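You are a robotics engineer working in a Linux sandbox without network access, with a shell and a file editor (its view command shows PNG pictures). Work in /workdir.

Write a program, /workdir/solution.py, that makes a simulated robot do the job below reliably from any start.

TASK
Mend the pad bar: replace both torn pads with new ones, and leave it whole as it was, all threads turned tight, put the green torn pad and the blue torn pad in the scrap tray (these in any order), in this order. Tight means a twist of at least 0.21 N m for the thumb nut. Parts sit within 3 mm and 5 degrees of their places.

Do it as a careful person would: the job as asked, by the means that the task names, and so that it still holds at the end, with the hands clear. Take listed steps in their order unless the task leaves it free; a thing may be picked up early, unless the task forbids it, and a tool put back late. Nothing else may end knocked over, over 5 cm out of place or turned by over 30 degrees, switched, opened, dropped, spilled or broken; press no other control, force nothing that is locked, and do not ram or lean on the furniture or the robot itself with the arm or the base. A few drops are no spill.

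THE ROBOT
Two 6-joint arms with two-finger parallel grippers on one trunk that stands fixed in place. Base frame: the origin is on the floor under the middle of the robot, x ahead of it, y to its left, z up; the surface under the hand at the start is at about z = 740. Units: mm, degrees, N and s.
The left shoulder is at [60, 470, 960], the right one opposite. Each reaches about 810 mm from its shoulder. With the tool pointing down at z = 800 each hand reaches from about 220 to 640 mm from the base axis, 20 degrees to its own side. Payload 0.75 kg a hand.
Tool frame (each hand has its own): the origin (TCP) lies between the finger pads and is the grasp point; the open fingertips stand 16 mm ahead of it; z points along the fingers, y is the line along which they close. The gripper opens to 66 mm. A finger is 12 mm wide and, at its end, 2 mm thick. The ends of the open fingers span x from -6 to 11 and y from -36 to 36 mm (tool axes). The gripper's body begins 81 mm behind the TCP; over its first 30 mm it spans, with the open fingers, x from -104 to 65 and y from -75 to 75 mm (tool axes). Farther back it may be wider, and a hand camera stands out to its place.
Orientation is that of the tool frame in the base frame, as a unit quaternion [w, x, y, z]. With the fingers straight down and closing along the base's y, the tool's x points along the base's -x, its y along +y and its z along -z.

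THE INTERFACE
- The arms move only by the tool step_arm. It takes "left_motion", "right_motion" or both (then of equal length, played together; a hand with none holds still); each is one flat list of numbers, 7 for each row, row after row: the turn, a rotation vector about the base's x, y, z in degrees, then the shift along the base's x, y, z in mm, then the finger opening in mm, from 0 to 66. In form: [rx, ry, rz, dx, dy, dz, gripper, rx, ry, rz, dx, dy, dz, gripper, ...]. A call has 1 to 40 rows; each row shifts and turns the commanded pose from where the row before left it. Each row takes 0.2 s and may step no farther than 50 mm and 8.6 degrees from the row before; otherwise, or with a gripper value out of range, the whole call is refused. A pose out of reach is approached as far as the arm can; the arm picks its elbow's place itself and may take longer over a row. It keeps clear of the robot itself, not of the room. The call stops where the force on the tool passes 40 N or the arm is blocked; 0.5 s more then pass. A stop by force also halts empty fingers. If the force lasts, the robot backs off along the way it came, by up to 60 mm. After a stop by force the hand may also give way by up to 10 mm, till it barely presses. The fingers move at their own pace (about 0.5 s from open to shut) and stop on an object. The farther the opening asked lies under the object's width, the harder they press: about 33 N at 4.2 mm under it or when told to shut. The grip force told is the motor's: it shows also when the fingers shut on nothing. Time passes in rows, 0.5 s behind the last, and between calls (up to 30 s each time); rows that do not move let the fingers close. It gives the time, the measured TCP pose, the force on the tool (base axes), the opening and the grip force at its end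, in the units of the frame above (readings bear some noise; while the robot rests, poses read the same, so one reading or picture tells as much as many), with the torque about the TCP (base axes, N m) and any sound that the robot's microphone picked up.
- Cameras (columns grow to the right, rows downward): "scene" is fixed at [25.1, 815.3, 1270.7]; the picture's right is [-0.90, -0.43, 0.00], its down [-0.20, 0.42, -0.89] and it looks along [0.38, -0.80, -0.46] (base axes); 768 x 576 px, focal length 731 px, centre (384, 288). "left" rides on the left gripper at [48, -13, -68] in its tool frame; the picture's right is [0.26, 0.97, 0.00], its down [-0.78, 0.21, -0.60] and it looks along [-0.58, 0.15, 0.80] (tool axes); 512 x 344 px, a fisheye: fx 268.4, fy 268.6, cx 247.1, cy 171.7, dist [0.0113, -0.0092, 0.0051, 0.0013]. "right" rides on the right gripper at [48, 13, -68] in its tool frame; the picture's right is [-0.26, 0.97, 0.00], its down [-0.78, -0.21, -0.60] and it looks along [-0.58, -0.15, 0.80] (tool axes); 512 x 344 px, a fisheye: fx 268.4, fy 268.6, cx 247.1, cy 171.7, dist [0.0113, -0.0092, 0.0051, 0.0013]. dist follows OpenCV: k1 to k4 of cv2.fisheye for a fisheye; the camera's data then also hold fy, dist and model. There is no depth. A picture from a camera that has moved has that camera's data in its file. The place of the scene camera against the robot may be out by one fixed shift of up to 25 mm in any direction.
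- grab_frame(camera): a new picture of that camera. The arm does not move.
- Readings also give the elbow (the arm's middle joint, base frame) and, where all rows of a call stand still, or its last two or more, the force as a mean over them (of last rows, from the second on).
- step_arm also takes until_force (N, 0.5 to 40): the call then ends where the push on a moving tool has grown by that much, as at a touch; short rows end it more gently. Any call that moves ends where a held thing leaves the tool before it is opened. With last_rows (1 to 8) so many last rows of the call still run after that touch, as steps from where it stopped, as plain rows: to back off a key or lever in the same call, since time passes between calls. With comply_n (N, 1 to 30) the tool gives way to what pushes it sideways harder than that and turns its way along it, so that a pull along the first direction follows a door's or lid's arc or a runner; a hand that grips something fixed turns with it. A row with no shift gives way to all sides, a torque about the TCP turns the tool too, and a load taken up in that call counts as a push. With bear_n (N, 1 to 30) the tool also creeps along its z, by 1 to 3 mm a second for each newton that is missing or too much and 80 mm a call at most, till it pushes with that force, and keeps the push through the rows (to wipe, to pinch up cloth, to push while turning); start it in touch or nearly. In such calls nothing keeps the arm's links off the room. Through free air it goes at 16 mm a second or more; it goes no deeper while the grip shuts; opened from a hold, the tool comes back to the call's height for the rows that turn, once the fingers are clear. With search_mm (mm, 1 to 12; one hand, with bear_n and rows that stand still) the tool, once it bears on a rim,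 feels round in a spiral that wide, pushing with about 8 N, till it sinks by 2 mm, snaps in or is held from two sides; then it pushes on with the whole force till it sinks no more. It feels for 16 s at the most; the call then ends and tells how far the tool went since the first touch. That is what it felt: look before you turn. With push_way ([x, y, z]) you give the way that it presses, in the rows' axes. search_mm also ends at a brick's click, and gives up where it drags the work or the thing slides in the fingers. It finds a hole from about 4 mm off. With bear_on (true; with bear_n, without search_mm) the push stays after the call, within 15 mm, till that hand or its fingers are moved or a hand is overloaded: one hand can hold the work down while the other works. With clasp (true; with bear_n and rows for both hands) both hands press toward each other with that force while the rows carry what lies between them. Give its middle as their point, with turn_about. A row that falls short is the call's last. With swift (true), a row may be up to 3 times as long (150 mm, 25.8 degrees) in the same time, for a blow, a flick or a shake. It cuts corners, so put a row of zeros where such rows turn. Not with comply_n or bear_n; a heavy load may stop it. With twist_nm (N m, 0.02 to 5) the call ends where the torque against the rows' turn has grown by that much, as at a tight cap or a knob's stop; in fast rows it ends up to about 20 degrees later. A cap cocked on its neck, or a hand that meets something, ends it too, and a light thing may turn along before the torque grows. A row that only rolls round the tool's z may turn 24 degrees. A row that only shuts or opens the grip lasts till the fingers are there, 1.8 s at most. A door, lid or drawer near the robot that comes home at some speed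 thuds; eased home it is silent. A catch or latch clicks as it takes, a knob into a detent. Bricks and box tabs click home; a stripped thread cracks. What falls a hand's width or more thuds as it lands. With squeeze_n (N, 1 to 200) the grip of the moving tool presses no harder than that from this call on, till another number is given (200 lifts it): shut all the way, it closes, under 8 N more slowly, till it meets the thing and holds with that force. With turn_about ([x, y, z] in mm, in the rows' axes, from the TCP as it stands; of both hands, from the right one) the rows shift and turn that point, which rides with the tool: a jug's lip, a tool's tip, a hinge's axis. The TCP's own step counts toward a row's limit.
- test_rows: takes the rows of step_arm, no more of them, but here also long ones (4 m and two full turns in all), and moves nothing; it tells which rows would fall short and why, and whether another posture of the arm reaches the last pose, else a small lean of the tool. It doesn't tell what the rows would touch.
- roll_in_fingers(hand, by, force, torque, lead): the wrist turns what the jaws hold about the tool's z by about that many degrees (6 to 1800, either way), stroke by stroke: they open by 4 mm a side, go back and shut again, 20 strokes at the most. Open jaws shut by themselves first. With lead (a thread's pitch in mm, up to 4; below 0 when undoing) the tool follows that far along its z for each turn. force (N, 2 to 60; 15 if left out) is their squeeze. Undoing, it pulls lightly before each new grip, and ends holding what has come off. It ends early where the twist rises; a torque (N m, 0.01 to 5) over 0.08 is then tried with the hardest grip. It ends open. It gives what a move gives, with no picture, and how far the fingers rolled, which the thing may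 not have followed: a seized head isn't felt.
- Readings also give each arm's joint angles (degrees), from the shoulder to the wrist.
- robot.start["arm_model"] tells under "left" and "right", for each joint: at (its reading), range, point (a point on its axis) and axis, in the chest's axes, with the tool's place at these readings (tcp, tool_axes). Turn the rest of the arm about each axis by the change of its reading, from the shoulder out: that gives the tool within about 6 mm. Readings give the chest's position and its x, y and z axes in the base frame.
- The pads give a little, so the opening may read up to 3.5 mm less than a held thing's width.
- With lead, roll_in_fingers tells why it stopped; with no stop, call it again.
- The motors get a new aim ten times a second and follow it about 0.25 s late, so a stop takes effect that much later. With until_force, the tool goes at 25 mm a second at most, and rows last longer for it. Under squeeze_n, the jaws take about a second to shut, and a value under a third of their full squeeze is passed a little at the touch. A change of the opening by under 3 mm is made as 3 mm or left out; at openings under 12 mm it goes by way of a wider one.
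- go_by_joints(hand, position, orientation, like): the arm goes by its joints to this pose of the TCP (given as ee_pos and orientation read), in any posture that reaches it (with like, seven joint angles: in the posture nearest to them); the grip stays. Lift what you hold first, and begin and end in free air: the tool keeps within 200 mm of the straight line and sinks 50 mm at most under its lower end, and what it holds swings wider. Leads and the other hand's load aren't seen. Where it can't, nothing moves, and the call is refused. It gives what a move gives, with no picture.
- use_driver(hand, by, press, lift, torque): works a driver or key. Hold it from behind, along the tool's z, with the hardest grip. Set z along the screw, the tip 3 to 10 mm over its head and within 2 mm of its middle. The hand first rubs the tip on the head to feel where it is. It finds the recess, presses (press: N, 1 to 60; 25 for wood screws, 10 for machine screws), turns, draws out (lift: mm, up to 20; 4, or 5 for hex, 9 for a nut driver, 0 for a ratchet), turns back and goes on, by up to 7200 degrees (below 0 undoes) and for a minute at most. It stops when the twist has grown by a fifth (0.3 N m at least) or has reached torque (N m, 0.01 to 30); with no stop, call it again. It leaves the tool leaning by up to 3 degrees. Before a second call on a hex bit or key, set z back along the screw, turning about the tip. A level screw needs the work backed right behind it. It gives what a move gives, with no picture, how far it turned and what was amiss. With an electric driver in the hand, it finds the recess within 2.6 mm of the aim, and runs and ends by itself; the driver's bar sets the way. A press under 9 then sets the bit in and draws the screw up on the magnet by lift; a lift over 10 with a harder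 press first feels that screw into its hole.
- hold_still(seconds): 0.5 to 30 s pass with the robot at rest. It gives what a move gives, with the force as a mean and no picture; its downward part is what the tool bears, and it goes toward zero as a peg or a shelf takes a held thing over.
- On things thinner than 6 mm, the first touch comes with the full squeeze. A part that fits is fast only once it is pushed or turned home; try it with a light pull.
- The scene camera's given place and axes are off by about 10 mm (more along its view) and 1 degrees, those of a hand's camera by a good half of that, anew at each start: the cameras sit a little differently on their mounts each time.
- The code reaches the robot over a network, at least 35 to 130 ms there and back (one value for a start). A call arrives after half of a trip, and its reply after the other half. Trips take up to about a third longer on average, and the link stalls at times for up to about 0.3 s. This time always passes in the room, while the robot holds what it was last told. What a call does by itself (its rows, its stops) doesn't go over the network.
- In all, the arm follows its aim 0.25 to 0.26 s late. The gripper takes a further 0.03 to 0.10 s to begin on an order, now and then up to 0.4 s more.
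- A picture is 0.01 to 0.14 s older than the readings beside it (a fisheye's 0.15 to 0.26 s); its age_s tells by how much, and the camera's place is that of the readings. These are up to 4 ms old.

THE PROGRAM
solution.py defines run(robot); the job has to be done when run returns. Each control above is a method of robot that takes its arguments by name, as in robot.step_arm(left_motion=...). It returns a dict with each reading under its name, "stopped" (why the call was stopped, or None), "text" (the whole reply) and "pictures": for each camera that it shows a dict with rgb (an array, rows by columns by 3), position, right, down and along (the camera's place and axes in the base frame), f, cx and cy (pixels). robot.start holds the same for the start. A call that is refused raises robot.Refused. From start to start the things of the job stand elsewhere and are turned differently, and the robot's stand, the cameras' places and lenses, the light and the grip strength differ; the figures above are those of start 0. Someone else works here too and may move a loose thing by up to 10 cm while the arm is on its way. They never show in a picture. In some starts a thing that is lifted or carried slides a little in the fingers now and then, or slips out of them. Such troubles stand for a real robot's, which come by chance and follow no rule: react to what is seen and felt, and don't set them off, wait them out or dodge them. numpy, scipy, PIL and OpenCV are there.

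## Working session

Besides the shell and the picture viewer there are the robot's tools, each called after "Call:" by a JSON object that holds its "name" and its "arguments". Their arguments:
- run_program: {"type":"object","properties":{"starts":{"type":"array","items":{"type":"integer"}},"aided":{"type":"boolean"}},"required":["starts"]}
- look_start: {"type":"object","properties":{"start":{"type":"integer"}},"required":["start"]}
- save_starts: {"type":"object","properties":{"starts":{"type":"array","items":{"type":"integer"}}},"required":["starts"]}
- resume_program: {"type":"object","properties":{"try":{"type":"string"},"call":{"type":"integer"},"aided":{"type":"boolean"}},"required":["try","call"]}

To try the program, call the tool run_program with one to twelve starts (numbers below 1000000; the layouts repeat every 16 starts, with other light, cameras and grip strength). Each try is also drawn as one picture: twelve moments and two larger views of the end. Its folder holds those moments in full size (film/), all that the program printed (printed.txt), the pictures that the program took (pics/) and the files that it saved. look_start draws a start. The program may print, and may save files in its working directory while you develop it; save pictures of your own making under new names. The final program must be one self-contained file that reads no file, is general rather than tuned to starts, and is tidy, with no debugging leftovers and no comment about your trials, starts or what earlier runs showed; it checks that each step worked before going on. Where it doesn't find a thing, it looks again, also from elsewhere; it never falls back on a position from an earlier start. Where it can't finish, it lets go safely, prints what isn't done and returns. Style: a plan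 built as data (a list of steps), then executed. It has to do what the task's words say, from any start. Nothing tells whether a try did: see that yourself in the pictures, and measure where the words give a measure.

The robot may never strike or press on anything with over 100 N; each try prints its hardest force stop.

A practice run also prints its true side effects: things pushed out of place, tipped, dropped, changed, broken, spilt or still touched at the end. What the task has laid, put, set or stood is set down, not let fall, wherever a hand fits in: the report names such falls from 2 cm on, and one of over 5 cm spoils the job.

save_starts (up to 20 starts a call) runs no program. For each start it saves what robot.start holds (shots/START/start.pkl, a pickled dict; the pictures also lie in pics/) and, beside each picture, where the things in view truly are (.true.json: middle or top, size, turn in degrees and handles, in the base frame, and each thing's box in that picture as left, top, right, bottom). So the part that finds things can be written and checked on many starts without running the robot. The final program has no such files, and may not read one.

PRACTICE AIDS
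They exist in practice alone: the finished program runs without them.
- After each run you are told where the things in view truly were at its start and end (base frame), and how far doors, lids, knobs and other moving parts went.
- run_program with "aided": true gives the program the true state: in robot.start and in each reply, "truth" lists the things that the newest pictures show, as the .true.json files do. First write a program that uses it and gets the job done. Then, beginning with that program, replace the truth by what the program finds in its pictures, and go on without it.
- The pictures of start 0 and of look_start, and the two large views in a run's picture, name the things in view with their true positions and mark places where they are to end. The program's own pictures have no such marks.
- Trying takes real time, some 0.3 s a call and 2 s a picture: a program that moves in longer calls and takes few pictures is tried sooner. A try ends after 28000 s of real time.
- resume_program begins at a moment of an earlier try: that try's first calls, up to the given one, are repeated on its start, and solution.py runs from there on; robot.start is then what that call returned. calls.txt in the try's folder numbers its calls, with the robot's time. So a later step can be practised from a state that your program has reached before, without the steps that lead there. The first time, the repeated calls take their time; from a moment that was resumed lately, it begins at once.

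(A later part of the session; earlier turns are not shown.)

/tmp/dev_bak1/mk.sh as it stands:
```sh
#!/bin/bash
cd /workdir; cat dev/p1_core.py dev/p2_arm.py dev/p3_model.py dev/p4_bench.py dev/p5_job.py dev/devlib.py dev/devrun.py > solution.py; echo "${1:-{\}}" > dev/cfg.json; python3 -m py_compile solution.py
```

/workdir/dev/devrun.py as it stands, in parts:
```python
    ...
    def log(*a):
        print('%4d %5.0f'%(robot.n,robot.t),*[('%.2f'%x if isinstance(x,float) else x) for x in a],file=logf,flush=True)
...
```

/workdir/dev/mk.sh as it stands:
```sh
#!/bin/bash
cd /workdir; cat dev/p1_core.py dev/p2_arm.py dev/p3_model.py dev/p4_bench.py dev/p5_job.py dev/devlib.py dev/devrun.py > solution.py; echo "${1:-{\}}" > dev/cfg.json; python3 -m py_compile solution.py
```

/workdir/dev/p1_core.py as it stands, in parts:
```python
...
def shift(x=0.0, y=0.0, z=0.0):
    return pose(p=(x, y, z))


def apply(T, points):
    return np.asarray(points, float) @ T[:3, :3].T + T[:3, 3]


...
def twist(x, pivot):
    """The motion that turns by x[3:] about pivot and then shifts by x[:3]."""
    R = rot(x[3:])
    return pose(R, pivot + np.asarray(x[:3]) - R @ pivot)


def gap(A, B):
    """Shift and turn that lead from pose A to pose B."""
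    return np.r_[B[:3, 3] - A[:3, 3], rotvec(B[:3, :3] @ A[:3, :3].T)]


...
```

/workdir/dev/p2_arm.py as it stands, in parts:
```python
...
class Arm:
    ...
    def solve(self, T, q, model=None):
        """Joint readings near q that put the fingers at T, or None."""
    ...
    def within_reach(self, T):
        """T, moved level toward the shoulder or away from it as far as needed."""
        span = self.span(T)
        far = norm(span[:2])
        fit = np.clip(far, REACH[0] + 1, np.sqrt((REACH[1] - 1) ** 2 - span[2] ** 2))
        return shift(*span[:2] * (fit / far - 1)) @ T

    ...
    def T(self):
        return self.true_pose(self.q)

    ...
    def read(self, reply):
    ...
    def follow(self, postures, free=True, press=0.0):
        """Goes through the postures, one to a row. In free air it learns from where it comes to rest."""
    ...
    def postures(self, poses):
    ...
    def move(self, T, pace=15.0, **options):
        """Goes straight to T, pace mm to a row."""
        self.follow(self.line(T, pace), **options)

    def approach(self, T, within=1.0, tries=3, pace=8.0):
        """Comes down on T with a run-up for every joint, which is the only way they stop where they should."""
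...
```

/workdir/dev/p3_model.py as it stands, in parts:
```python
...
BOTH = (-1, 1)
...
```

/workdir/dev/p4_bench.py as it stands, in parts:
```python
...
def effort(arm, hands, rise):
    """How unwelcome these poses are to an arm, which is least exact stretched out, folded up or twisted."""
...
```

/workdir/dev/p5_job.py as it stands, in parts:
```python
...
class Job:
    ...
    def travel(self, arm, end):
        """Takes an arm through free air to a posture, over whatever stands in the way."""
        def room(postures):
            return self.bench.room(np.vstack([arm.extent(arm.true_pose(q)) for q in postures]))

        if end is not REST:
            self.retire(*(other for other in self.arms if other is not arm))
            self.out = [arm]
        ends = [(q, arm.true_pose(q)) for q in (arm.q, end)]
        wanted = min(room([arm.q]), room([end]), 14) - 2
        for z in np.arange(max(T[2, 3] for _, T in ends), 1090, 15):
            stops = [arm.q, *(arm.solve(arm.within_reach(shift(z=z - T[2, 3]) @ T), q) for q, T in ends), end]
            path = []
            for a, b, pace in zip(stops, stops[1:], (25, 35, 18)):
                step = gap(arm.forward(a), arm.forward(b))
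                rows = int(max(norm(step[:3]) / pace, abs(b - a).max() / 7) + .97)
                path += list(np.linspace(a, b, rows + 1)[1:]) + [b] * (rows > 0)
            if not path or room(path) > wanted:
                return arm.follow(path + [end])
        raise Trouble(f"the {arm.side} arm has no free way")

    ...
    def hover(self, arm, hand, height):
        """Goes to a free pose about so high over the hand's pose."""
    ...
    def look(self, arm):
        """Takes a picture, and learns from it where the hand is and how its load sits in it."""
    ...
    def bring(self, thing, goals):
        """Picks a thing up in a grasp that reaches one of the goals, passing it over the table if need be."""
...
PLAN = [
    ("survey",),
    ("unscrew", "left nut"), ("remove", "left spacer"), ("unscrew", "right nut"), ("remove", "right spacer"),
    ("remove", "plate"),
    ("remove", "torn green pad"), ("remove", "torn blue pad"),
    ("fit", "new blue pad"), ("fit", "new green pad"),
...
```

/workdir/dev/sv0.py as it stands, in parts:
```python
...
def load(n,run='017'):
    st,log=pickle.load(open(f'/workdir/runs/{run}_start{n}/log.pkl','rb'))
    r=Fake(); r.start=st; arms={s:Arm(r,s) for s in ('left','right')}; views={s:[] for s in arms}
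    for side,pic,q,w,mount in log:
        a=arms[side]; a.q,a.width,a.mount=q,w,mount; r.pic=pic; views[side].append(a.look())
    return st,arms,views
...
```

```bash
cd /workdir/dev; cat devlib.py devrun.py sh.py off.py; ls /workdir/runs | tail -5; ls /workdir
```

```text
import pickle, time
np.set_printoptions(precision=2, suppress=True, linewidth=200)
def draw(view, bodies, others=(), k=2):
    im = cv2.resize(np.ascontiguousarray(view.rgb[..., ::-1]), None, fx=k, fy=k, interpolation=cv2.INTER_CUBIC)
    if bodies:
        for u in view.pixel(visible_edges(view, list(bodies), list(others), 3)[0]):
            cv2.circle(im, tuple(np.rint((u + .5) * k - .5).astype(int)), 1, (255, 0, 255), -1)
    return im
class Spy:
    def __init__(s, robot, n=0): s.r = robot; s.n = n; s.start = robot.start; s.Refused = robot.Refused; s.last = None; s.truth = robot.start.get('truth'); s.t = robot.start.get('t', 0)
    def __getattr__(s, name):
        def call(**k):
            s.n += 1; r = getattr(s.r, name)(**k); s.last = r
            if name == 'grab_frame': s.truth = r.get('truth'); s.picture = r['pictures'][k['camera']]
            else: s.t = r.get('t', s.t)
            return r
        return call
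def brief(r,side='left'):
    return ' | '.join(l for l in r['text'].split('\n') if not l.startswith(('right_' if side=='left' else 'left_','chest')) and 'elbow' not in l and 'orient' not in l and 'joint' not in l)
def true_bar(robot):
    bar=np.array([t for t in robot.start['truth'] if t['name']=='clamp plate'][0]['centre']); B=shift(bar[0],bar[1],740)
    things=all_things()
    return B,[b for t in things.values() if t.seat is not None and not t.name.startswith('new') for b in t.bodies(B@t.seat)]
import os, json, traceback
def state_of(job,n,step):
    arms=[{**{k:v for k,v in a.__dict__.items() if k not in('robot','load')},'load':a.load and a.load.name} for a in job.arms]
    things={k:{x:y for x,y in t.__dict__.items() if x not in('kind','seat')} for k,t in job.things.items()}
    return dict(arms=arms,things=things,floor=job.bench.floor,out=[a.side for a in job.out],n=n,step=step)
def restore(robot,st):
    job=Job.__new__(Job); job.arms=[]
    for d in st['arms']:
        a=Arm.__new__(Arm); a.__dict__.update(d); a.robot=robot; job.arms.append(a)
        if a.lag.ndim==2: a.lag=a.lag[:,0]+(a.lag[:,1]-SAG)*np.array([0,-8,-4.7,0,0,0])
    job.bench=Bench(job.arms); job.things=job.bench.things; job.bench.floor=st['floor']
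    for k,d in st['things'].items(): job.things[k].__dict__.update(d)
    for a in job.arms: a.load=a.load and job.things[a.load]
    job.out=[a for a in job.arms if a.side in st['out']]
    return job
def run(robot):
    cfg=json.load(open('/workdir/dev/cfg.json'))
    robot=Spy(robot); logf=open('log.txt','w'); shots=[]
    def log(*a):
        print('%4d %5.0f'%(robot.n,robot.t),*[('%.2f'%x if isinstance(x,float) else x) for x in a],file=logf,flush=True)
    Job.note=lambda s,*a: log(*a)
    Bench.note=lambda s,w,t,score,fit: log('   ',w,t.name,'%.2f'%score,fit.found,'%.2f'%fit.share,fit.x)
    loc=Arm.localise
    def localise(arm,view,*a):
        r=loc(arm,view,*a); log('    localise',arm.side,r); return r
    Arm.localise=localise
    look=Arm.look
    def look2(arm):
        v=look(arm); k=len(shots); shots.append(robot.n)
        pickle.dump(dict(pic=robot.picture,truth=robot.truth,side=arm.side,state=state_of(job,robot.n,i)),open(f'shot{robot.n:04d}.pkl','wb')); return v
    Arm.look=look2
    if cfg.get('resume') and robot.start.get('t',0)>0:
        import glob
        sts=[pickle.load(open(f,'rb')) for g in cfg['resume'].split() for f in glob.glob('/workdir/runs/'+g+'.pkl')]; sts=[s.get('state',s) for s in sts]
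        st=min(sts,key=lambda s:sum(abs(a['q']-np.array(robot.start[a['side']+'_joint angles'])[JOINTS]).sum() for a in s['arms'])); job=restore(robot,st); robot.n=st['n']; first=st['step']
    else: job=Job(robot); first=0
    t0=time.time(); i=first
    if cfg.get('exec'): exec(open(cfg['exec']).read(),{**globals(),**locals()}); return
    for i in range(first,min(cfg.get('last',99),len(PLAN))):
        pickle.dump(state_of(job,robot.n,i),open(f'step{i}.pkl','wb')); log('=====',i,*PLAN[i])
        try:
            if 'perform' in globals():
                if not perform(job,PLAN[i]): print('FAILED',i,PLAN[i],robot.n); break
            else: getattr(job,PLAN[i][0])(*[job.things[n] for n in PLAN[i][1:]])
        except Exception as e:
            log(traceback.format_exc()); print('FAILED',i,PLAN[i],robot.n,repr(e)); break
    else: i+=1; pickle.dump(state_of(job,robot.n,i),open(f'step{i}.pkl','wb'))
    print('steps',i,'real %.0f s'%(time.time()-t0))
exec(open('/workdir/dev/off.py').read()); exec(open('/workdir/dev/devrun.py').read())
import glob
class Fake:
    def grab_frame(s,camera): return {'pictures':{camera:s.pic}}
def shot(path):
    d=pickle.load(open(path,'rb')); r=Fake(); r.pic=d['pic']; job=restore(r,d['state'])
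    a=[a for a in job.arms if a.side==d['side']][0]; a.rested=True
    return job,a,a.look(),d['truth']
def world(job,run):
    for f in sorted(glob.glob(run+'/shot*.pkl')):
        for t in pickle.load(open(f,'rb'))['truth'] or []:
            if t['name']=='clamp plate': return shift(*t['centre'][:2],740)@inv(job.bench.bar.T)
TN={'plate':'clamp plate','spacer':'steel spacer','nut':'thumb nut'}
def true_of(thing,T,truth):
    name=TN.get(thing.name.split()[-1],'torn pad' if 'torn' in thing.name else 'silicone pad')
    c=apply(T,Z*thing.kind.height/2); ts=[t for t in truth if t['name']==name and 'centre' in t]
    if not ts: return None
    t=min(ts,key=lambda t:norm(t['centre']-c)); return c-t['centre'],t
import os,sys
for f in ("p1_core","p2_arm","p3_model","p4_bench","p5_job","devlib"): exec(open(f'/workdir/dev/{f}.py').read())
def ortho(view,F,xs,ys,z,k=8,grid=5):
    x=np.arange(xs[1],xs[0],-1/k); y=np.arange(ys[1],ys[0],-1/k)
    P=np.dstack([*np.meshgrid(x,y,indexing='ij'),np.full((len(x),len(y)),z)])
    u=view.pixel(apply(F,P)).astype(np.float32)
    im=cv2.remap(np.ascontiguousarray(view.rgb[...,::-1]),u,None,cv2.INTER_CUBIC)
    im=(255*(im/255.)**.6).astype(np.uint8)
    for gx in range(int(np.ceil(xs[0]/grid))*grid,int(xs[1])+1,grid):
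        for gy in range(int(np.ceil(ys[0]/grid))*grid,int(ys[1])+1,grid):
            cv2.circle(im,(int((ys[1]-gy)*k),int((xs[1]-gx)*k)),2 if gx==0 or gy==0 else 1,(0,0,255),-1)
    return im
def fingers(T,w): return [b for s in (1,-1) for b in placed(FINGERS[s],T@shift(y=s*w/2))]
030_start39
031_start34
032_start38
033_start36
034_start34
__pycache__
dev
pics
runs
shots
solution.py
start0
```

```bash
cd /workdir; ls runs; ls runs/026_start44 | head -30
```

```text
002_start10
003_start12
004_start15
004_start6
004_start9
005_start12
006_start12
006_start9
007_start12
008_start12
009_start12
010_start12
011_start12
012_start12
013_start12
014_start12
015_start12
016_start12
016_start9
017_start16
017_start17
017_start18
017_start19
017_start20
017_start21
017_start22
017_start23
018_start28
018_start31
019_start31
020_start31
021_start31
022_start31
023_start31
024_start31
025_start31
026_start32
026_start34
026_start36
026_start37
026_start38
026_start39
026_start41
026_start44
027_start36
028_start36
029_start36
030_start34
030_start36
030_start39
031_start34
032_start38
033_start36
034_start34
calls.txt
film
film.png
log.txt
pics
printed.txt
shot0005.pkl
shot0008.pkl
shot0011.pkl
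shot0014.pkl
shot0017.pkl
shot0020.pkl
shot0023.pkl
shot0026.pkl
shot0029.pkl
shot0032.pkl
shot0035.pkl
shot0038.pkl
shot0041.pkl
shot0044.pkl
shot0047.pkl
shot0051.pkl
shot0054.pkl
shot0057.pkl
shot0060.pkl
shot0063.pkl
shot0066.pkl
shot0069.pkl
shot0072.pkl
shot0075.pkl
```

View /workdir/start0/pics/000_scene.png

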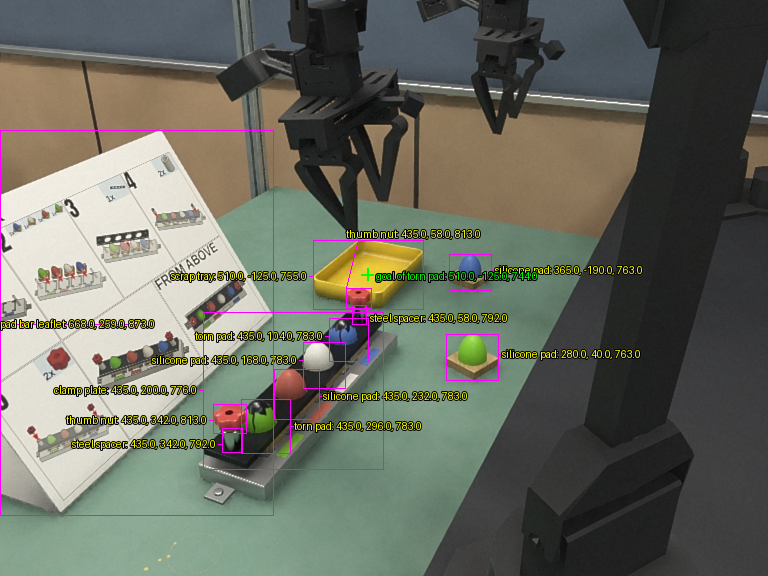

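```bash
cd /workdir; grep -v -e localise -e refit -e find runs/026_start44/log.txt | cut -c1-190 | sed -n 1,230p
```

```text
   0     0 ===== 0 survey
  75   103 ===== 1 unscrew left nut
  79   119 seat left nut [0.18 0.32 0.4 ] 0.17
  84   128 undo 279.56 29.70 [-1.29  0.77 15.82] -0.22
  88   137 undo 579.56 29.70 [-1.01  0.6  16.85] -0.21
  92   146 undo 879.56 29.70 [-0.62  0.4  17.85] -0.22
  96   156 undo 1179.56 29.70 [ 0.03 -0.63 19.16] -0.09
 100   164 undo 1479.56 29.70 [-0.07 -0.54 20.43] -0.05
 105   176 undo 1779.56 29.70 [-0.54 -0.16 23.94] -0.23
 109   185 undo 2079.56 29.70 [-0.62  0.32 25.37] -0.24
 113   194 undo 2379.56 29.00 [-0.91  0.4  25.94] -0.05
 114   196 pull [ 0.03 -0.37  7.37] [-0.4  0.  -6.2]
 118   199 hold left nut [-0.57  0.89 -1.01 -0.72 -1.63 14.97]
 121   205 hold left nut [-0.08 -0.01  0.17 -0.02  0.03  0.22]
 123   209 down left nut [-0.55  0.53 -1.89 -0.04  0.15  0.24] [-4.7  1.5  7.2]
 128   213 ===== 2 remove left spacer
 131   220 seat left spacer [0.08 0.21 0.46] 0.48
 134   225 take left spacer left [ 0.22 -0.34 -0.48 -0.03  0.08 -0.31]
 139   231 hold left spacer [-0.25  0.01  1.15  0.03  0.6   0.27]
 142   235 hold left spacer [ 0.77 -0.26 -0.8  -0.16 -0.37  0.  ]
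 144   239 down left spacer [-0.5  -0.34 -1.78  0.01 -0.18 -0.4 ] [-10.1   3.2   3.4]
 149   244 ===== 3 unscrew right nut
 152   252 seat right nut [ 0.19 -0.09 -0.24] 0.34
 158   263 undo 249.14 29.70 [-0.16  1.08 17.39] -0.20
 163   274 undo 549.14 29.70 [ 0.35 -0.92 17.63] -0.11
 167   282 undo 849.14 29.70 [ 0.13 -0.52 18.52] -0.10
 172   294 undo 1149.14 29.70 [ 0.05 -0.1  20.55] -0.11
 177   305 undo 1449.14 29.70 [-0.28  1.76 23.05] -0.15
 181   314 undo 1749.14 29.40 [ 0.17  0.63 25.26] -0.17
 185   323 undo 2049.14 29.20 [ 0.21 -0.39 27.36] -0.14
 190   334 undo 2349.14 29.20 [ 0.58 -0.46 27.37] -0.11
 191   335 pull [ 0.23 -0.33  4.15] [-1.2  0.7 -4.8]
 195   338 hold right nut [ 0.71 -0.35  0.35 -0.72 -0.25 11.77]
 198   344 hold right nut [-0.05  0.05  0.23  0.07  0.31 -0.16]
 200   348 down right nut [-1.4   0.01 -2.29  0.14  0.58  0.04] [-10.8   6.7   5.9]
 205   353 ===== 4 remove right spacer
 208   358 seat right spacer [ 0.22  0.07 -0.66] 0.30
 211   364 take right spacer left [-0.03  0.44 -0.34  0.24  0.15  0.21]
 216   369 hold right spacer [-0.13 -0.01  0.96  0.42 -0.08 -0.17]
 219   374 hold right spacer [-0.12 -0.06  0.08 -0.21 -0.17  0.08]
 221   378 down right spacer [ 0.44 -1.85 -0.83 -0.05 -0.08  0.27] [-6.2  5.   8. ]
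 226   383 ===== 5 remove plate
 229   396 seat plate [-0.14  0.62 -0.47] 0.21
 233   403 take plate left [-0.17  0.98  0.61  0.01  0.1  -0.08]
 238   410 hold plate [-0.01  0.66  0.17 -0.07  0.05 -0.06]
 241   415 hold plate [ 0.03 -0.05  0.02  0.14 -0.03  0.05]
 243   419 down plate [ 0.56  1.11 -1.8   0.02  0.12 -0.21] [-9.1 -0.8  5.9]
 248   424 ===== 6 remove torn green pad
 251   433 seat torn green pad [-0.18  0.15 -0.39] 1.18
 254   438 take torn green pad left [-0.7  -0.37 -0.24 -0.07 -0.1  -0.1 ]
 259   443 hold torn green pad [-1.29 -0.03  3.38  0.81  1.12 -0.56]
 262   447 hold torn green pad [ 0.03 -0.06 -0.03  0.31  0.13  0.03]
 264   451 down torn green pad [-0.04 -1.75 -1.72 -0.05 -0.   -0.27] [-6.   3.9  5.5]
 269   456 ===== 7 remove torn blue pad
 272   461 seat torn blue pad [-0.17  0.11 -0.34] 0.97
 276   469 take torn blue pad left [-0.73 -0.14 -0.41  0.07 -0.05 -0.18]
 281   473 hold torn blue pad [-1.49  0.02  3.41  0.6   0.92 -0.45]
 284   476 hold torn blue pad [ 0.04 -0.04  0.21  0.38  0.29  0.27]
 286   480 down torn blue pad [-0.34 -0.55 -2.66  0.03  0.17 -0.15] [-13.8  11.1   3.2]
 291   485 ===== 8 fit new blue pad
 297   495 take new blue pad left [ 0.18 -0.62  1.47 -0.11 -0.23 -0.08]
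 302   499 hold new blue pad [-0.89  0.2   3.04  0.65  0.48 -0.18]
 305   504 hold new blue pad [ 0.17  0.09  0.06 -0.19  0.09  0.14]
 307   509 insert new blue pad [ 0.01 -0.26  5.85 -0.06 -0.36  0.01] [ 1.12 -1.88 -2.31 -0.09 -0.12 -0.1 ] [-8.7  6.8  7.3]
 308   509    in [ 1.5  -2.18 -2.21 -0.18 -0.21 -0.08] [ 2.8 -1.9  2. ]
 313   514 seat new blue pad [ 0.56 -0.56 -1.42] 0.39
 313   514 ===== 9 fit new green pad
 320   526 take new green pad left [-0.05 -0.49  0.14 -0.1  -0.13  0.03]
 325   530 hold new green pad [ 0.19 -0.55  1.47 -0.44  1.67 -0.21]
 328   535 hold new green pad [ 0.08 -0.04  0.23  0.08  0.5   0.01]
 333   545 insert new green pad [-2.02  1.05  5.24 -0.08  0.34  0.1 ] [ 0.   -0.22  1.44  0.08  0.31  0.31] [-11.5   7.2  15.9]
 336   547 hold new green pad [ 0.15  0.06 -0.08 -0.35  1.02 -0.14]
 341   556 insert new green pad [ 0.73 -1.06  6.77  0.17 -0.04 -0.1 ] [ 0.03 -0.98 -1.81  0.11 -0.09 -0.08] [ 0.2 -0.9  8.1]
 342   557    in [ 0.22 -0.99 -1.9   0.09 -0.17 -0.17] [ 0.7 -1.3  8.8]
 347   561 seat new green pad [-0.63  0.13 -0.56] 1.10
 347   561 ===== 10 fit plate
 354   578 take plate left [ 0.46  1.23 -0.46 -0.15 -0.14 -0.02]
 359   582 hold plate [-1.    0.25  1.71  0.08  0.66  0.07]
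 360   586 TROUBLE the left arm stopped: the held thing left the tool
 381   625 take plate left [-0.29  0.23  1.12 -0.17 -0.36 -0.19]
 386   629 hold plate [-0.71  0.12  1.79  0.41  0.33 -0.26]
 389   634 hold plate [-0.02  0.06 -0.01 -0.3  -0.01 -0.02]
 394   644 insert plate [ 1.36  1.02 46.87  0.23 -0.2   0.23] [ 0.83  0.65 36.73  0.13 -0.04  0.33] [2.3 0.5 3.8]
 396   645 hold plate [ 0.26  0.02  0.26 -0.2   3.57  0.01]
 396   645    plate [ 0.35  0.72 35.34 -3.2  -0.05  0.02]
 399   648 hold plate [ 0.04 -0.01 -0.04  0.17 -0.   -0.02]
 404   656 insert plate [ 0.27  0.25 47.14 -0.06  0.22 -0.04] [-0.1   0.03 36.39  0.16 -0.26 -0.06] [2.5 0.1 1.7]
 406   657 hold plate [-0.04 -0.    0.04 -0.29  0.02  0.02]
 406   657    plate [ 0.09  0.69 36.24  0.22 -0.1   0.03]
 407   660    in [-1.26  0.28  0.01  0.12  0.   -0.03] [-2.7  1.5  6.8]
 412   665 seat plate [-0.6   0.59 -0.09] 0.29
 412   665 ===== 11 fit left spacer
 420   682 take left spacer left [-0.43 -0.36  1.99 -0.2   0.37 -0.04]
 425   686 hold left spacer [ 0.33 -1.11  1.9  -1.1  -0.59  0.01]
 428   690 hold left spacer [-0.74  0.01  1.17  0.32  0.15  0.1 ]
 433   699 insert left spacer [-1.11 -0.2  38.05  0.07  0.21 -0.02] [ 0.38 -1.6  34.52 -0.34 -0.07 -0.23] [-3.4  0.3 16.8]
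 436   701 hold left spacer [-0.18 -0.2   0.09  0.19  0.21  0.18]
 439   707 insert left spacer [ 0.2  -0.17 39.11 -0.22  0.13 -0.19] [ 1.21 -0.39 28.43  0.15 -0.03 -0.21] [2.1 1.3 3.1]
 440   709    in [ 1.01 -0.58 -1.6  -0.09 -0.16 -0.48] [ 1.4 -2.4  5.2]
 445   714 seat left spacer [-0.03 -0.03 -0.39] 0.16
 445   714 ===== 12 fit right spacer
 451   723 take right spacer left [-0.3   0.15  1.3  -0.19  0.16 -0.21]
 456   727 hold right spacer [-1.44 -0.22  0.51 -0.5  -0.09  0.22]
 459   732 hold right spacer [ 0.04 -0.13 -0.24  0.17 -0.08  0.13]
 464   741 insert right spacer [ 0.24 -0.02 37.57  0.02 -0.05  0.05] [ 0.7  -0.68 29.21 -0.15  0.06 -0.2 ] [ 1.7 -1.3  3.7]
 465   743    in [ 0.68 -0.35 -1.22 -0.3   0.15 -0.07] [2.7 0.9 5.4]
 470   748 ===== 13 fit right nut
 478   761 take right nut left [-0.16  0.04  0.47  0.04 -0.01  0.02]
 483   765 hold right nut [-0.5  -1.2   1.82  0.31  0.17 -0.1 ]
 486   769 hold right nut [ 0.02 -0.04 -0.07 -0.02 -0.07 -0.21]
 490   777 insert right nut [ 0.31  0.1   7.33  0.11 -0.27  0.1 ] [-0.34 -0.47 -0.56 -0.05 -0.04 -0.09] [-2.6  1.3  7. ]
 491   778    in [-0.34 -0.47 -0.56 -0.05 -0.04 -0.09] [ 4.8 -5.6  9.8]
 496   782 seat right nut [-0.49 -0.52 -0.47] 0.26
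 496   782 ===== 14 tighten right nut
 499   789 seat right nut [-0.44 -0.55 -0.52] 0.19
 518   809 tighten 260 29.70 [ 0.29 -0.51 23.37] [0.1  0.17 0.14 0.18 0.14 0.14 0.16 0.18 0.24 0.16 0.2  0.14 0.19]
 537   829 tighten 560 28.10 [ 0.72 -0.54 18.82] [0.13 0.09 0.12 0.12 0.16 0.11 0.15 0.2  0.16 0.23 0.23 0.2  0.22 0.2  0.21]
 556   848 tighten 860 29.00 [-0.44 -0.53 19.7 ] [0.08 0.13 0.1  0.15 0.11 0.1  0.16 0.16 0.12 0.19 0.21 0.19 0.19 0.16 0.19]
 575   868 tighten 1160 29.00 [-1.43  0.1  18.94] [0.18 0.14 0.09 0.12 0.14 0.11 0.13 0.1  0.17 0.18 0.18 0.2  0.21 0.16 0.17]
 594   888 tighten 1460 29.00 [-0.55 -0.25 20.25] [0.16 0.12 0.14 0.15 0.15 0.15 0.14 0.13 0.17 0.18 0.22 0.18 0.18 0.2  0.14]
 613   908 tighten 1760 27.40 [-2.34  0.22 14.56] [0.18 0.09 0.11 0.08 0.14 0.14 0.15 0.09 0.09 0.2  0.16 0.23 0.22 0.18 0.19]
 632   927 tighten 2060 29.00 [ 0.86 -0.65 17.66] [0.14 0.18 0.15 0.15 0.15 0.14 0.16 0.21 0.23 0.21 0.17 0.21 0.18 0.21 0.19]
 651   947 tighten 2360 27.60 [-1.91 -0.03 12.82] [0.15 0.13 0.13 0.15 0.16 0.21 0.14 0.2  0.23 0.21 0.28 0.26 0.3  0.27 0.68]
 656   952 seat right nut [-0.47  0.2  -2.  ] 0.31
 656   952 ===== 15 fit left nut
 667   973 take left nut left [ 0.29 -0.13  0.48 -0.08  0.13 -0.35]
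 672   977 hold left nut [-0.92 -1.47  1.22 -0.93 -0.02 -0.05]
 675   982 hold left nut [ 0.02  0.1  -0.12 -0.63 -0.42 -0.4 ]
 680   992 insert left nut [ 0.01 -0.22  7.31 -0.12  0.1   0.04] [ 1.16 -1.04  1.41 -0.35 -0.32  0.13] [ 0.  -0.3 12.7]
 681   993    in [ 1.36 -1.16  1.32 -0.37 -0.4   0.03] [-0.6  0.9 13.7]
 686   998 ===== 16 tighten left nut
 689  1004 TROUBLE the left nut is not on its stud
 695  1012 TROUBLE the left nut is not on its stud
 701  1020 TROUBLE the left nut is not on its stud
 707  1028 TROUBLE the left nut is not on its stud
 713  1036 TROUBLE the left nut is not on its stud
```

View /workdir/runs/026_start44/film.png

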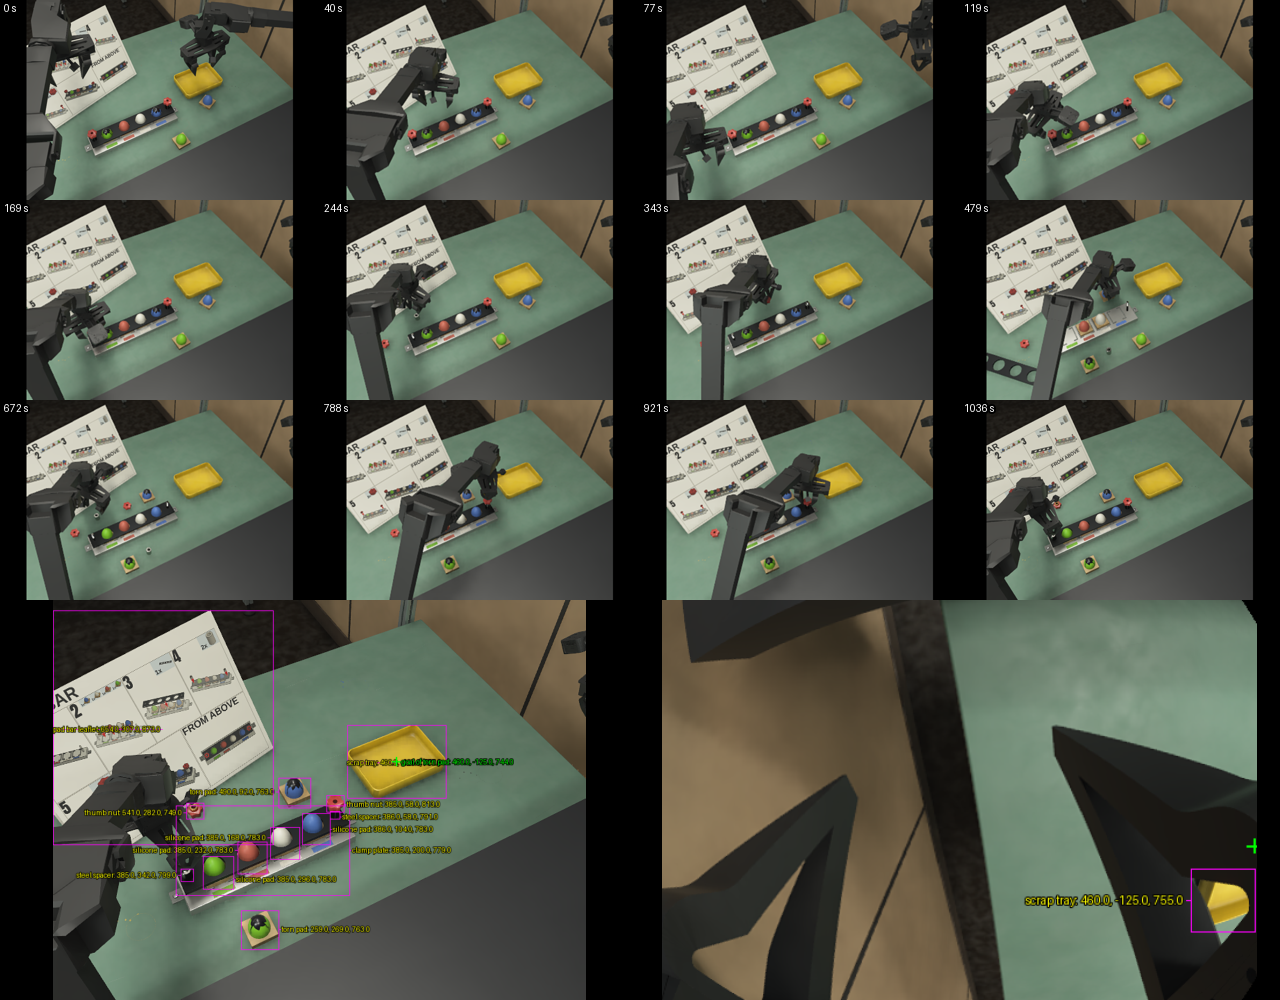

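```bash
cd /workdir; ls runs/026_start44/pics | tail -24; cat dev/pl0.py; python3 - <<'E'
import pickle
for n in (656,686,689):
    d=pickle.load(open(f'/workdir/runs/026_start44/shot{n:04d}.pkl','rb'))
    for t in d['truth']: print(n,{k:v for k,v in t.items() if k not in('box','size')})
E
```

```text
550_left.json
550_left.png
710_left.json
710_left.png
713_left.json
713_left.png
716_left.json
716_left.png
727_left.json
727_left.png
730_left.json
730_left.png
741_left.json
741_left.png
744_left.json
744_left.png
750_left.json
750_left.png
756_left.json
756_left.png
763_left.json
763_left.png
769_left.json
769_left.png
exec(open('/workdir/dev/off.py').read())
import json,glob
class Fake: pass
def layout(n):
    r=Fake(); r.start=pickle.load(open(f'/workdir/shots/{n}/start.pkl','rb'))
    b=Bench([Arm(r,s) for s in ('left','right')]); tr={}
    for f in glob.glob(f'/workdir/shots/{n}/pics/*.true.json'):
        for t in json.load(open(f))['things']:
            c=t.get('centre') or t.get('top'); tr[t['name'],c[0],c[1],c[2]>775]=t['yaw']
    B=[shift(x,y,740) for (nm,x,y,_) in tr if nm=='clamp plate'][0]
    for t in b.things.values():
        if t.seat is not None and not t.name.startswith('new'): t.T,t.seated=B@t.seat,True
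    pads=[shift(x,y,740)@yawed(v) for (nm,x,y,hi),v in tr.items() if nm=='silicone pad' and not hi]
    b.things['tray'].T=[shift(x,y,740)@yawed(v) for (nm,x,y,hi),v in tr.items() if nm=='scrap tray'][0]
    b.things['leaflet'].T=[shift(x,y,740)@yawed(v+90) for (nm,x,y,hi),v in tr.items() if 'leaflet' in nm]+[shift(B[0,3]+290,B[1,3],740)]; b.things['leaflet'].T=b.things['leaflet'].T[0]
    c=plane(*AREA,CELL); b.floor=((c[...,0]>200)&(c[...,0]<800)&(c[...,1]>-440)&(c[...,1]<650)).astype(np.uint8)
    return b,pads
def describe(arm,G,T0,T1):
    h=T0@G; return '%s lean%+d span%d>%d (%d,%d)'%(arm.side[0],np.degrees(np.arctan2(-G[2,0],-G[2,2])),norm(arm.span(h)),norm(arm.span(T1@G)),*T1[:2,3])
ims=[]
for n in map(int,sys.argv[1].split(',')):
  for flip in (1,-1)[:int(sys.argv[2])]:
    b,pads=layout(n); th=b.things; t0=time.time(); out=[]
    th['new green pad'].T,th['new blue pad'].T=pads[::flip]
    def bring(name,goals):
        t=th[name]; o=[]
        for k in range(4):
            g=goals(t); arm,G,T=b.route(t,g); o.append(describe(arm,G,t.T,T)); t.T=T; t.seated=False
            if not g or any(T is x for x in g): break
        out.append(name+': '+' + '.join(o))
    try:
        for s in STUD_Y:
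            t=th[s+' nut']; arm,lean,low,arc=b.sweep(t); G=NUT.grasp(30,lean); t.T=b.seat(t)@yawed(low+arc-30); T=b.spot(arm,t,G)[1]; out.append(f'{s} nut arc{arc} '+describe(arm,G,t.T,T)); t.T=T; t.seated=False
        for name in ('left spacer','right spacer','plate','torn green pad','torn blue pad'): bring(name,lambda t:[])
        ims.append((b.floor*100+b.footprints(b.standing())*100)[::-1,::-1])
        for name in ('new green pad','new blue pad','plate','left spacer','right spacer','left nut','right nut'): bring(name,b.seats); th[name].seated=True
        for name in ('torn green pad','torn blue pad'): bring(name,b.tray_places)
    except Trouble as e: out.append('FAIL '+str(e))
    print(n,'%.0fs'%(time.time()-t0),' | '.join(o for o in out if len(sys.argv)>3 or 'FAIL' in o or ' + ' in o or 'lean+0' not in o))
while len(ims)%4: ims.append(ims[0]*0)
cv2.imwrite('/tmp/m.png',np.vstack([np.hstack(ims[i:i+4]) for i in range(0,len(ims),4)]))
656 {'name': 'silicone pad', 'centre': [385.0, 296.0, 783.0], 'yaw': -90.0, 'tilt': 0, 'foot_top_z': [760.0, 806.0]}
656 {'name': 'silicone pad', 'centre': [385.0, 232.0, 783.0], 'yaw': -90.0, 'tilt': 0, 'foot_top_z': [760.0, 806.0]}
656 {'name': 'silicone pad', 'centre': [385.0, 168.0, 783.0], 'yaw': -90.0, 'tilt': 0, 'foot_top_z': [760.0, 806.0]}
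656 {'name': 'silicone pad', 'centre': [386.0, 104.0, 783.0], 'yaw': -90.0, 'tilt': 0, 'foot_top_z': [760.0, 806.0]}
656 {'name': 'clamp plate', 'centre': [385.0, 200.0, 779.0], 'yaw': -90.0, 'tilt': 2, 'foot_top_z': [770.0, 788.0]}
656 {'name': 'steel spacer', 'centre': [385.0, 342.0, 799.0], 'yaw': -92.0, 'tilt': 2, 'foot_top_z': [787.0, 812.0]}
656 {'name': 'steel spacer', 'centre': [386.0, 58.0, 791.0], 'yaw': -91.0, 'tilt': 1, 'foot_top_z': [779.0, 803.0]}
656 {'name': 'thumb nut', 'centre': [458.0, 396.0, 749.0], 'yaw': -163.0, 'tilt': 0, 'foot_top_z': [740.0, 759.0]}
656 {'name': 'thumb nut', 'centre': [385.0, 58.0, 813.0], 'yaw': 177.0, 'tilt': 0, 'foot_top_z': [803.0, 822.0]}
656 {'name': 'torn pad', 'centre': [259.0, 269.0, 763.0], 'yaw': -90.0, 'tilt': 0, 'foot_top_z': [740.0, 786.0]}
656 {'name': 'torn pad', 'centre': [490.0, 92.0, 763.0], 'yaw': -90.0, 'tilt': 0, 'foot_top_z': [740.0, 786.0]}
656 {'name': 'scrap tray', 'top': [460.0, -125.0, 744.0], 'yaw': -90.0}
656 {'name': 'scrap tray', 'centre': [460.0, -125.0, 755.0], 'yaw': -90.0, 'tilt': 0, 'foot_top_z': [740.0, 770.0]}
656 {'name': 'pad bar leaflet', 'centre': [654.0, 307.0, 873.0], 'yaw': -74.0, 'tilt': 0, 'foot_top_z': [740.0, 1005.0]}
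686 {'name': 'silicone pad', 'centre': [385.0, 296.0, 783.0], 'yaw': -90.0, 'tilt': 0, 'foot_top_z': [760.0, 806.0]}
686 {'name': 'silicone pad', 'centre': [385.0, 232.0, 783.0], 'yaw': -90.0, 'tilt': 0, 'foot_top_z': [760.0, 806.0]}
686 {'name': 'silicone pad', 'centre': [385.0, 168.0, 783.0], 'yaw': -90.0, 'tilt': 0, 'foot_top_z': [760.0, 806.0]}
686 {'name': 'silicone pad', 'centre': [386.0, 104.0, 783.0], 'yaw': -90.0, 'tilt': 0, 'foot_top_z': [760.0, 806.0]}
686 {'name': 'clamp plate', 'centre': [385.0, 200.0, 779.0], 'yaw': -90.0, 'tilt': 2, 'foot_top_z': [771.0, 788.0]}
686 {'name': 'steel spacer', 'centre': [385.0, 342.0, 799.0], 'yaw': -92.0, 'tilt': 2, 'foot_top_z': [787.0, 811.0]}
686 {'name': 'steel spacer', 'centre': [386.0, 58.0, 791.0], 'yaw': -91.0, 'tilt': 1, 'foot_top_z': [779.0, 803.0]}
686 {'name': 'thumb nut', 'centre': [541.0, 282.0, 749.0], 'yaw': 139.0, 'tilt': 180, 'foot_top_z': [740.0, 759.0]}
686 {'name': 'thumb nut', 'centre': [385.0, 58.0, 813.0], 'yaw': 177.0, 'tilt': 0, 'foot_top_z': [803.0, 822.0]}
686 {'name': 'torn pad', 'centre': [259.0, 269.0, 763.0], 'yaw': -90.0, 'tilt': 0, 'foot_top_z': [740.0, 786.0]}
686 {'name': 'torn pad', 'centre': [490.0, 92.0, 763.0], 'yaw': -90.0, 'tilt': 0, 'foot_top_z': [740.0, 786.0]}
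686 {'name': 'scrap tray', 'top': [460.0, -125.0, 744.0], 'yaw': -90.0}
686 {'name': 'pad bar leaflet', 'centre': [654.0, 307.0, 873.0], 'yaw': -74.0, 'tilt': 0, 'foot_top_z': [740.0, 1005.0]}
686 {'name': 'scrap tray', 'centre': [460.0, -125.0, 755.0], 'yaw': -90.0, 'tilt': 0, 'foot_top_z': [740.0, 770.0]}
689 {'name': 'silicone pad', 'centre': [385.0, 296.0, 783.0], 'yaw': -90.0, 'tilt': 0, 'foot_top_z': [760.0, 806.0]}
689 {'name': 'silicone pad', 'centre': [385.0, 232.0, 783.0], 'yaw': -90.0, 'tilt': 0, 'foot_top_z': [760.0, 806.0]}
689 {'name': 'silicone pad', 'centre': [385.0, 168.0, 783.0], 'yaw': -90.0, 'tilt': 0, 'foot_top_z': [760.0, 806.0]}
689 {'name': 'silicone pad', 'centre': [386.0, 104.0, 783.0], 'yaw': -90.0, 'tilt': 0, 'foot_top_z': [760.0, 806.0]}
689 {'name': 'clamp plate', 'centre': [385.0, 200.0, 779.0], 'yaw': -90.0, 'tilt': 2, 'foot_top_z': [771.0, 788.0]}
689 {'name': 'steel spacer', 'centre': [385.0, 342.0, 799.0], 'yaw': -92.0, 'tilt': 2, 'foot_top_z': [787.0, 811.0]}
689 {'name': 'steel spacer', 'centre': [386.0, 58.0, 791.0], 'yaw': -91.0, 'tilt': 1, 'foot_top_z': [779.0, 803.0]}
689 {'name': 'thumb nut', 'centre': [541.0, 282.0, 749.0], 'yaw': 139.0, 'tilt': 180, 'foot_top_z': [740.0, 759.0]}
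689 {'name': 'thumb nut', 'centre': [385.0, 58.0, 813.0], 'yaw': 177.0, 'tilt': 0, 'foot_top_z': [803.0, 822.0]}
689 {'name': 'torn pad', 'centre': [259.0, 269.0, 763.0], 'yaw': -90.0, 'tilt': 0, 'foot_top_z': [740.0, 786.0]}
689 {'name': 'torn pad', 'centre': [490.0, 92.0, 763.0], 'yaw': -90.0, 'tilt': 0, 'foot_top_z': [740.0, 786.0]}
689 {'name': 'scrap tray', 'top': [460.0, -125.0, 744.0], 'yaw': -90.0}
689 {'name': 'pad bar leaflet', 'centre': [654.0, 307.0, 873.0], 'yaw': -74.0, 'tilt': 0, 'foot_top_z': [740.0, 1005.0]}
689 {'name': 'scrap tray', 'centre': [460.0, -125.0, 755.0], 'yaw': -90.0, 'tilt': 0, 'foot_top_z': [740.0, 770.0]}
```

```bash
cd /workdir; python3 - <<'E'
import re
p='dev/p5_job.py'; s=open(p).read()
s=s.replace("""        for z in np.arange(max(T[2, 3] for _, T in ends), 1090, 15):
""","""        for z in max(T[2, 3] for _, T in ends) + np.arange(0, 240, 15):
""")
s=s.replace("""        for z in max(T[2, 3] for _, T in ends) + np.arange(0, 240, 15):
            stops = [arm.q, *(arm.solve(arm.within_reach(shift(z=z - T[2, 3]) @ T), q) for q, T in ends), end]
""","""        for z in max(T[2, 3] for _, T in ends) + np.arange(0, 240, 15):
            stops = [arm.q, *(arm.solve(arm.within_reach(shift(z=z - T[2, 3]) @ T), q) for q, T in ends), end]
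            if any(q is None for q in stops):
                break
""")
open(p,'w').write(s)
E
cat > dev/x6.py <<'E'
thing=job.things[PLAN[first][1]]
arm,goal=job.bring(thing,job.bench.seats)
job.hover(arm,goal@inv(arm.hold),40); job.look(arm)
def tr():
    r=true_of(thing,shift(*W[:2,3])@arm.T@arm.hold,robot.truth); return r and (np.array(r[1]['centre'])-apply(W@goal,Z*23),r[1]['tilt'])
W=world(job,os.path.dirname(glob.glob('/workdir/runs/'+cfg['from'][str(int(robot.n>0 and st['n']))]+'/log.txt')[0]))
for k in range(10):
    off=np.r_[2*np.cos(k*2.4),2*np.sin(k*2.4),0]
    def hand(corner,back,tip,z):
        way=goal[:3,:3]@(*corner,0)
        return shift(*off)@twist([*(z*Z-back*way),*np.cross(Z,way)*tip],goal[:3,3]+24*way)@goal@inv(arm.hold)
    corner=min(product(BOTH,BOTH),key=lambda c:effort(arm,hand(c,3,5,0),10))
    arm.approach(hand(corner,3,5,7),1.2)
    arm.move(hand(corner,3,5,-2),3,free=False,press=1)
    a=gap(goal,arm.T@arm.hold)
    arm.move(hand(corner,-4,5,-2),2,free=False,press=1)
    b=gap(goal,arm.T@arm.hold)
    arm.follow(arm.postures([hand(corner,-4,t,-2) for t in (4,3,2,1,0)]),free=False,press=2)
    c=gap(goal,arm.T@arm.hold)
    job.look(arm)
    log('TRY',corner,goal[:2,:2]@corner,off[:2],a[:3],b[:3],c[:3],'seen',gap(goal,arm.T@arm.hold),tr())
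    arm.move(shift(z=25)@goal@inv(arm.hold),5,free=False); job.look(arm)
E
cat >> dev/devlib.py <<'E'
import glob
def world(job,run):
    for f in sorted(glob.glob(run+'/shot*.pkl')):
        for t in pickle.load(open(f,'rb'))['truth'] or []:
            if t['name']=='clamp plate': return shift(*t['centre'][:2],740)@inv(job.bench.bar.T)
TN={'plate':'clamp plate','spacer':'steel spacer','nut':'thumb nut'}
def true_of(thing,T,truth):
    name=TN.get(thing.name.split()[-1],'torn pad' if 'torn' in thing.name else 'silicone pad')
    c=apply(T,Z*thing.kind.height/2); ts=[t for t in truth or [] if t['name']==name and 'centre' in t]
    if not ts: return None
    t=min(ts,key=lambda t:norm(t['centre']-c)); return c-t['centre'],t
E
dev/mk.sh '{"resume":"026_start44/step8 026_start37/step8 026_start38/step9","exec":"/workdir/dev/x6.py","from":{"291":"026_start44","303":"026_start37","321":"026_start38"}}'
```

```text
(no output)
```

Call:
{"name": "resume_program", "arguments": {"try": "026_start44", "call": 291, "aided": true}}

```text
start 44: the program ran to its end; ended at 618 s after 110 calls; force stops 0; side effects: pb pad blue is still touched; picture: runs/035_start44/film.png
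truly, at the start (base frame, mm): silicone pad middle [255.0, 72.0, 763.0], turned -86.0 degrees; silicone pad middle [385.0, 232.0, 783.0], turned -90.0 degrees; silicone pad middle [385.0, 168.0, 783.0], turned -90.0 degrees; silicone pad middle [354.0, -103.0, 763.0], turned -65.0 degrees; clamp plate middle [385.0, 200.0, 776.0], turned -90.0 degrees; steel spacer middle [385.0, 342.0, 792.0], turned -90.0 degrees; steel spacer middle [385.0, 58.0, 792.0], turned -90.0 degrees; thumb nut middle [385.0, 342.0, 813.0], turned -90.0 degrees; thumb nut middle [385.0, 58.0, 813.0], turned -90.0 degrees; torn pad middle [385.0, 296.0, 783.0], turned -90.0 degrees; torn pad middle [385.0, 104.0, 783.0], turned -90.0 degrees; scrap tray top [460.0, -125.0, 744.0], turned -90.0 degrees; scrap tray middle [460.0, -125.0, 755.0], turned -90.0 degrees; pad bar leaflet middle [654.0, 307.0, 873.0], turned -74.0 degrees
truly, at the end (base frame, mm): silicone pad middle [255.0, 72.0, 763.0], turned -86.0 degrees; silicone pad middle [385.0, 232.0, 783.0], turned -90.0 degrees; silicone pad middle [385.0, 168.0, 783.0], turned -90.0 degrees; silicone pad middle [385.0, 106.0, 811.0], turned -90.0 degrees; clamp plate middle [378.0, 518.0, 744.0], turned -135.0 degrees; steel spacer middle [271.0, 192.0, 752.0], turned -91.0 degrees; thumb nut middle [479.0, 182.0, 749.0], turned 24.0 degrees; torn pad middle [259.0, 269.0, 763.0], turned -90.0 degrees; torn pad middle [490.0, 92.0, 763.0], turned -90.0 degrees; scrap tray top [460.0, -125.0, 744.0], turned -90.0 degrees; scrap tray middle [460.0, -125.0, 755.0], turned -90.0 degrees; pad bar leaflet middle [654.0, 307.0, 873.0], turned -74.0 degrees
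```

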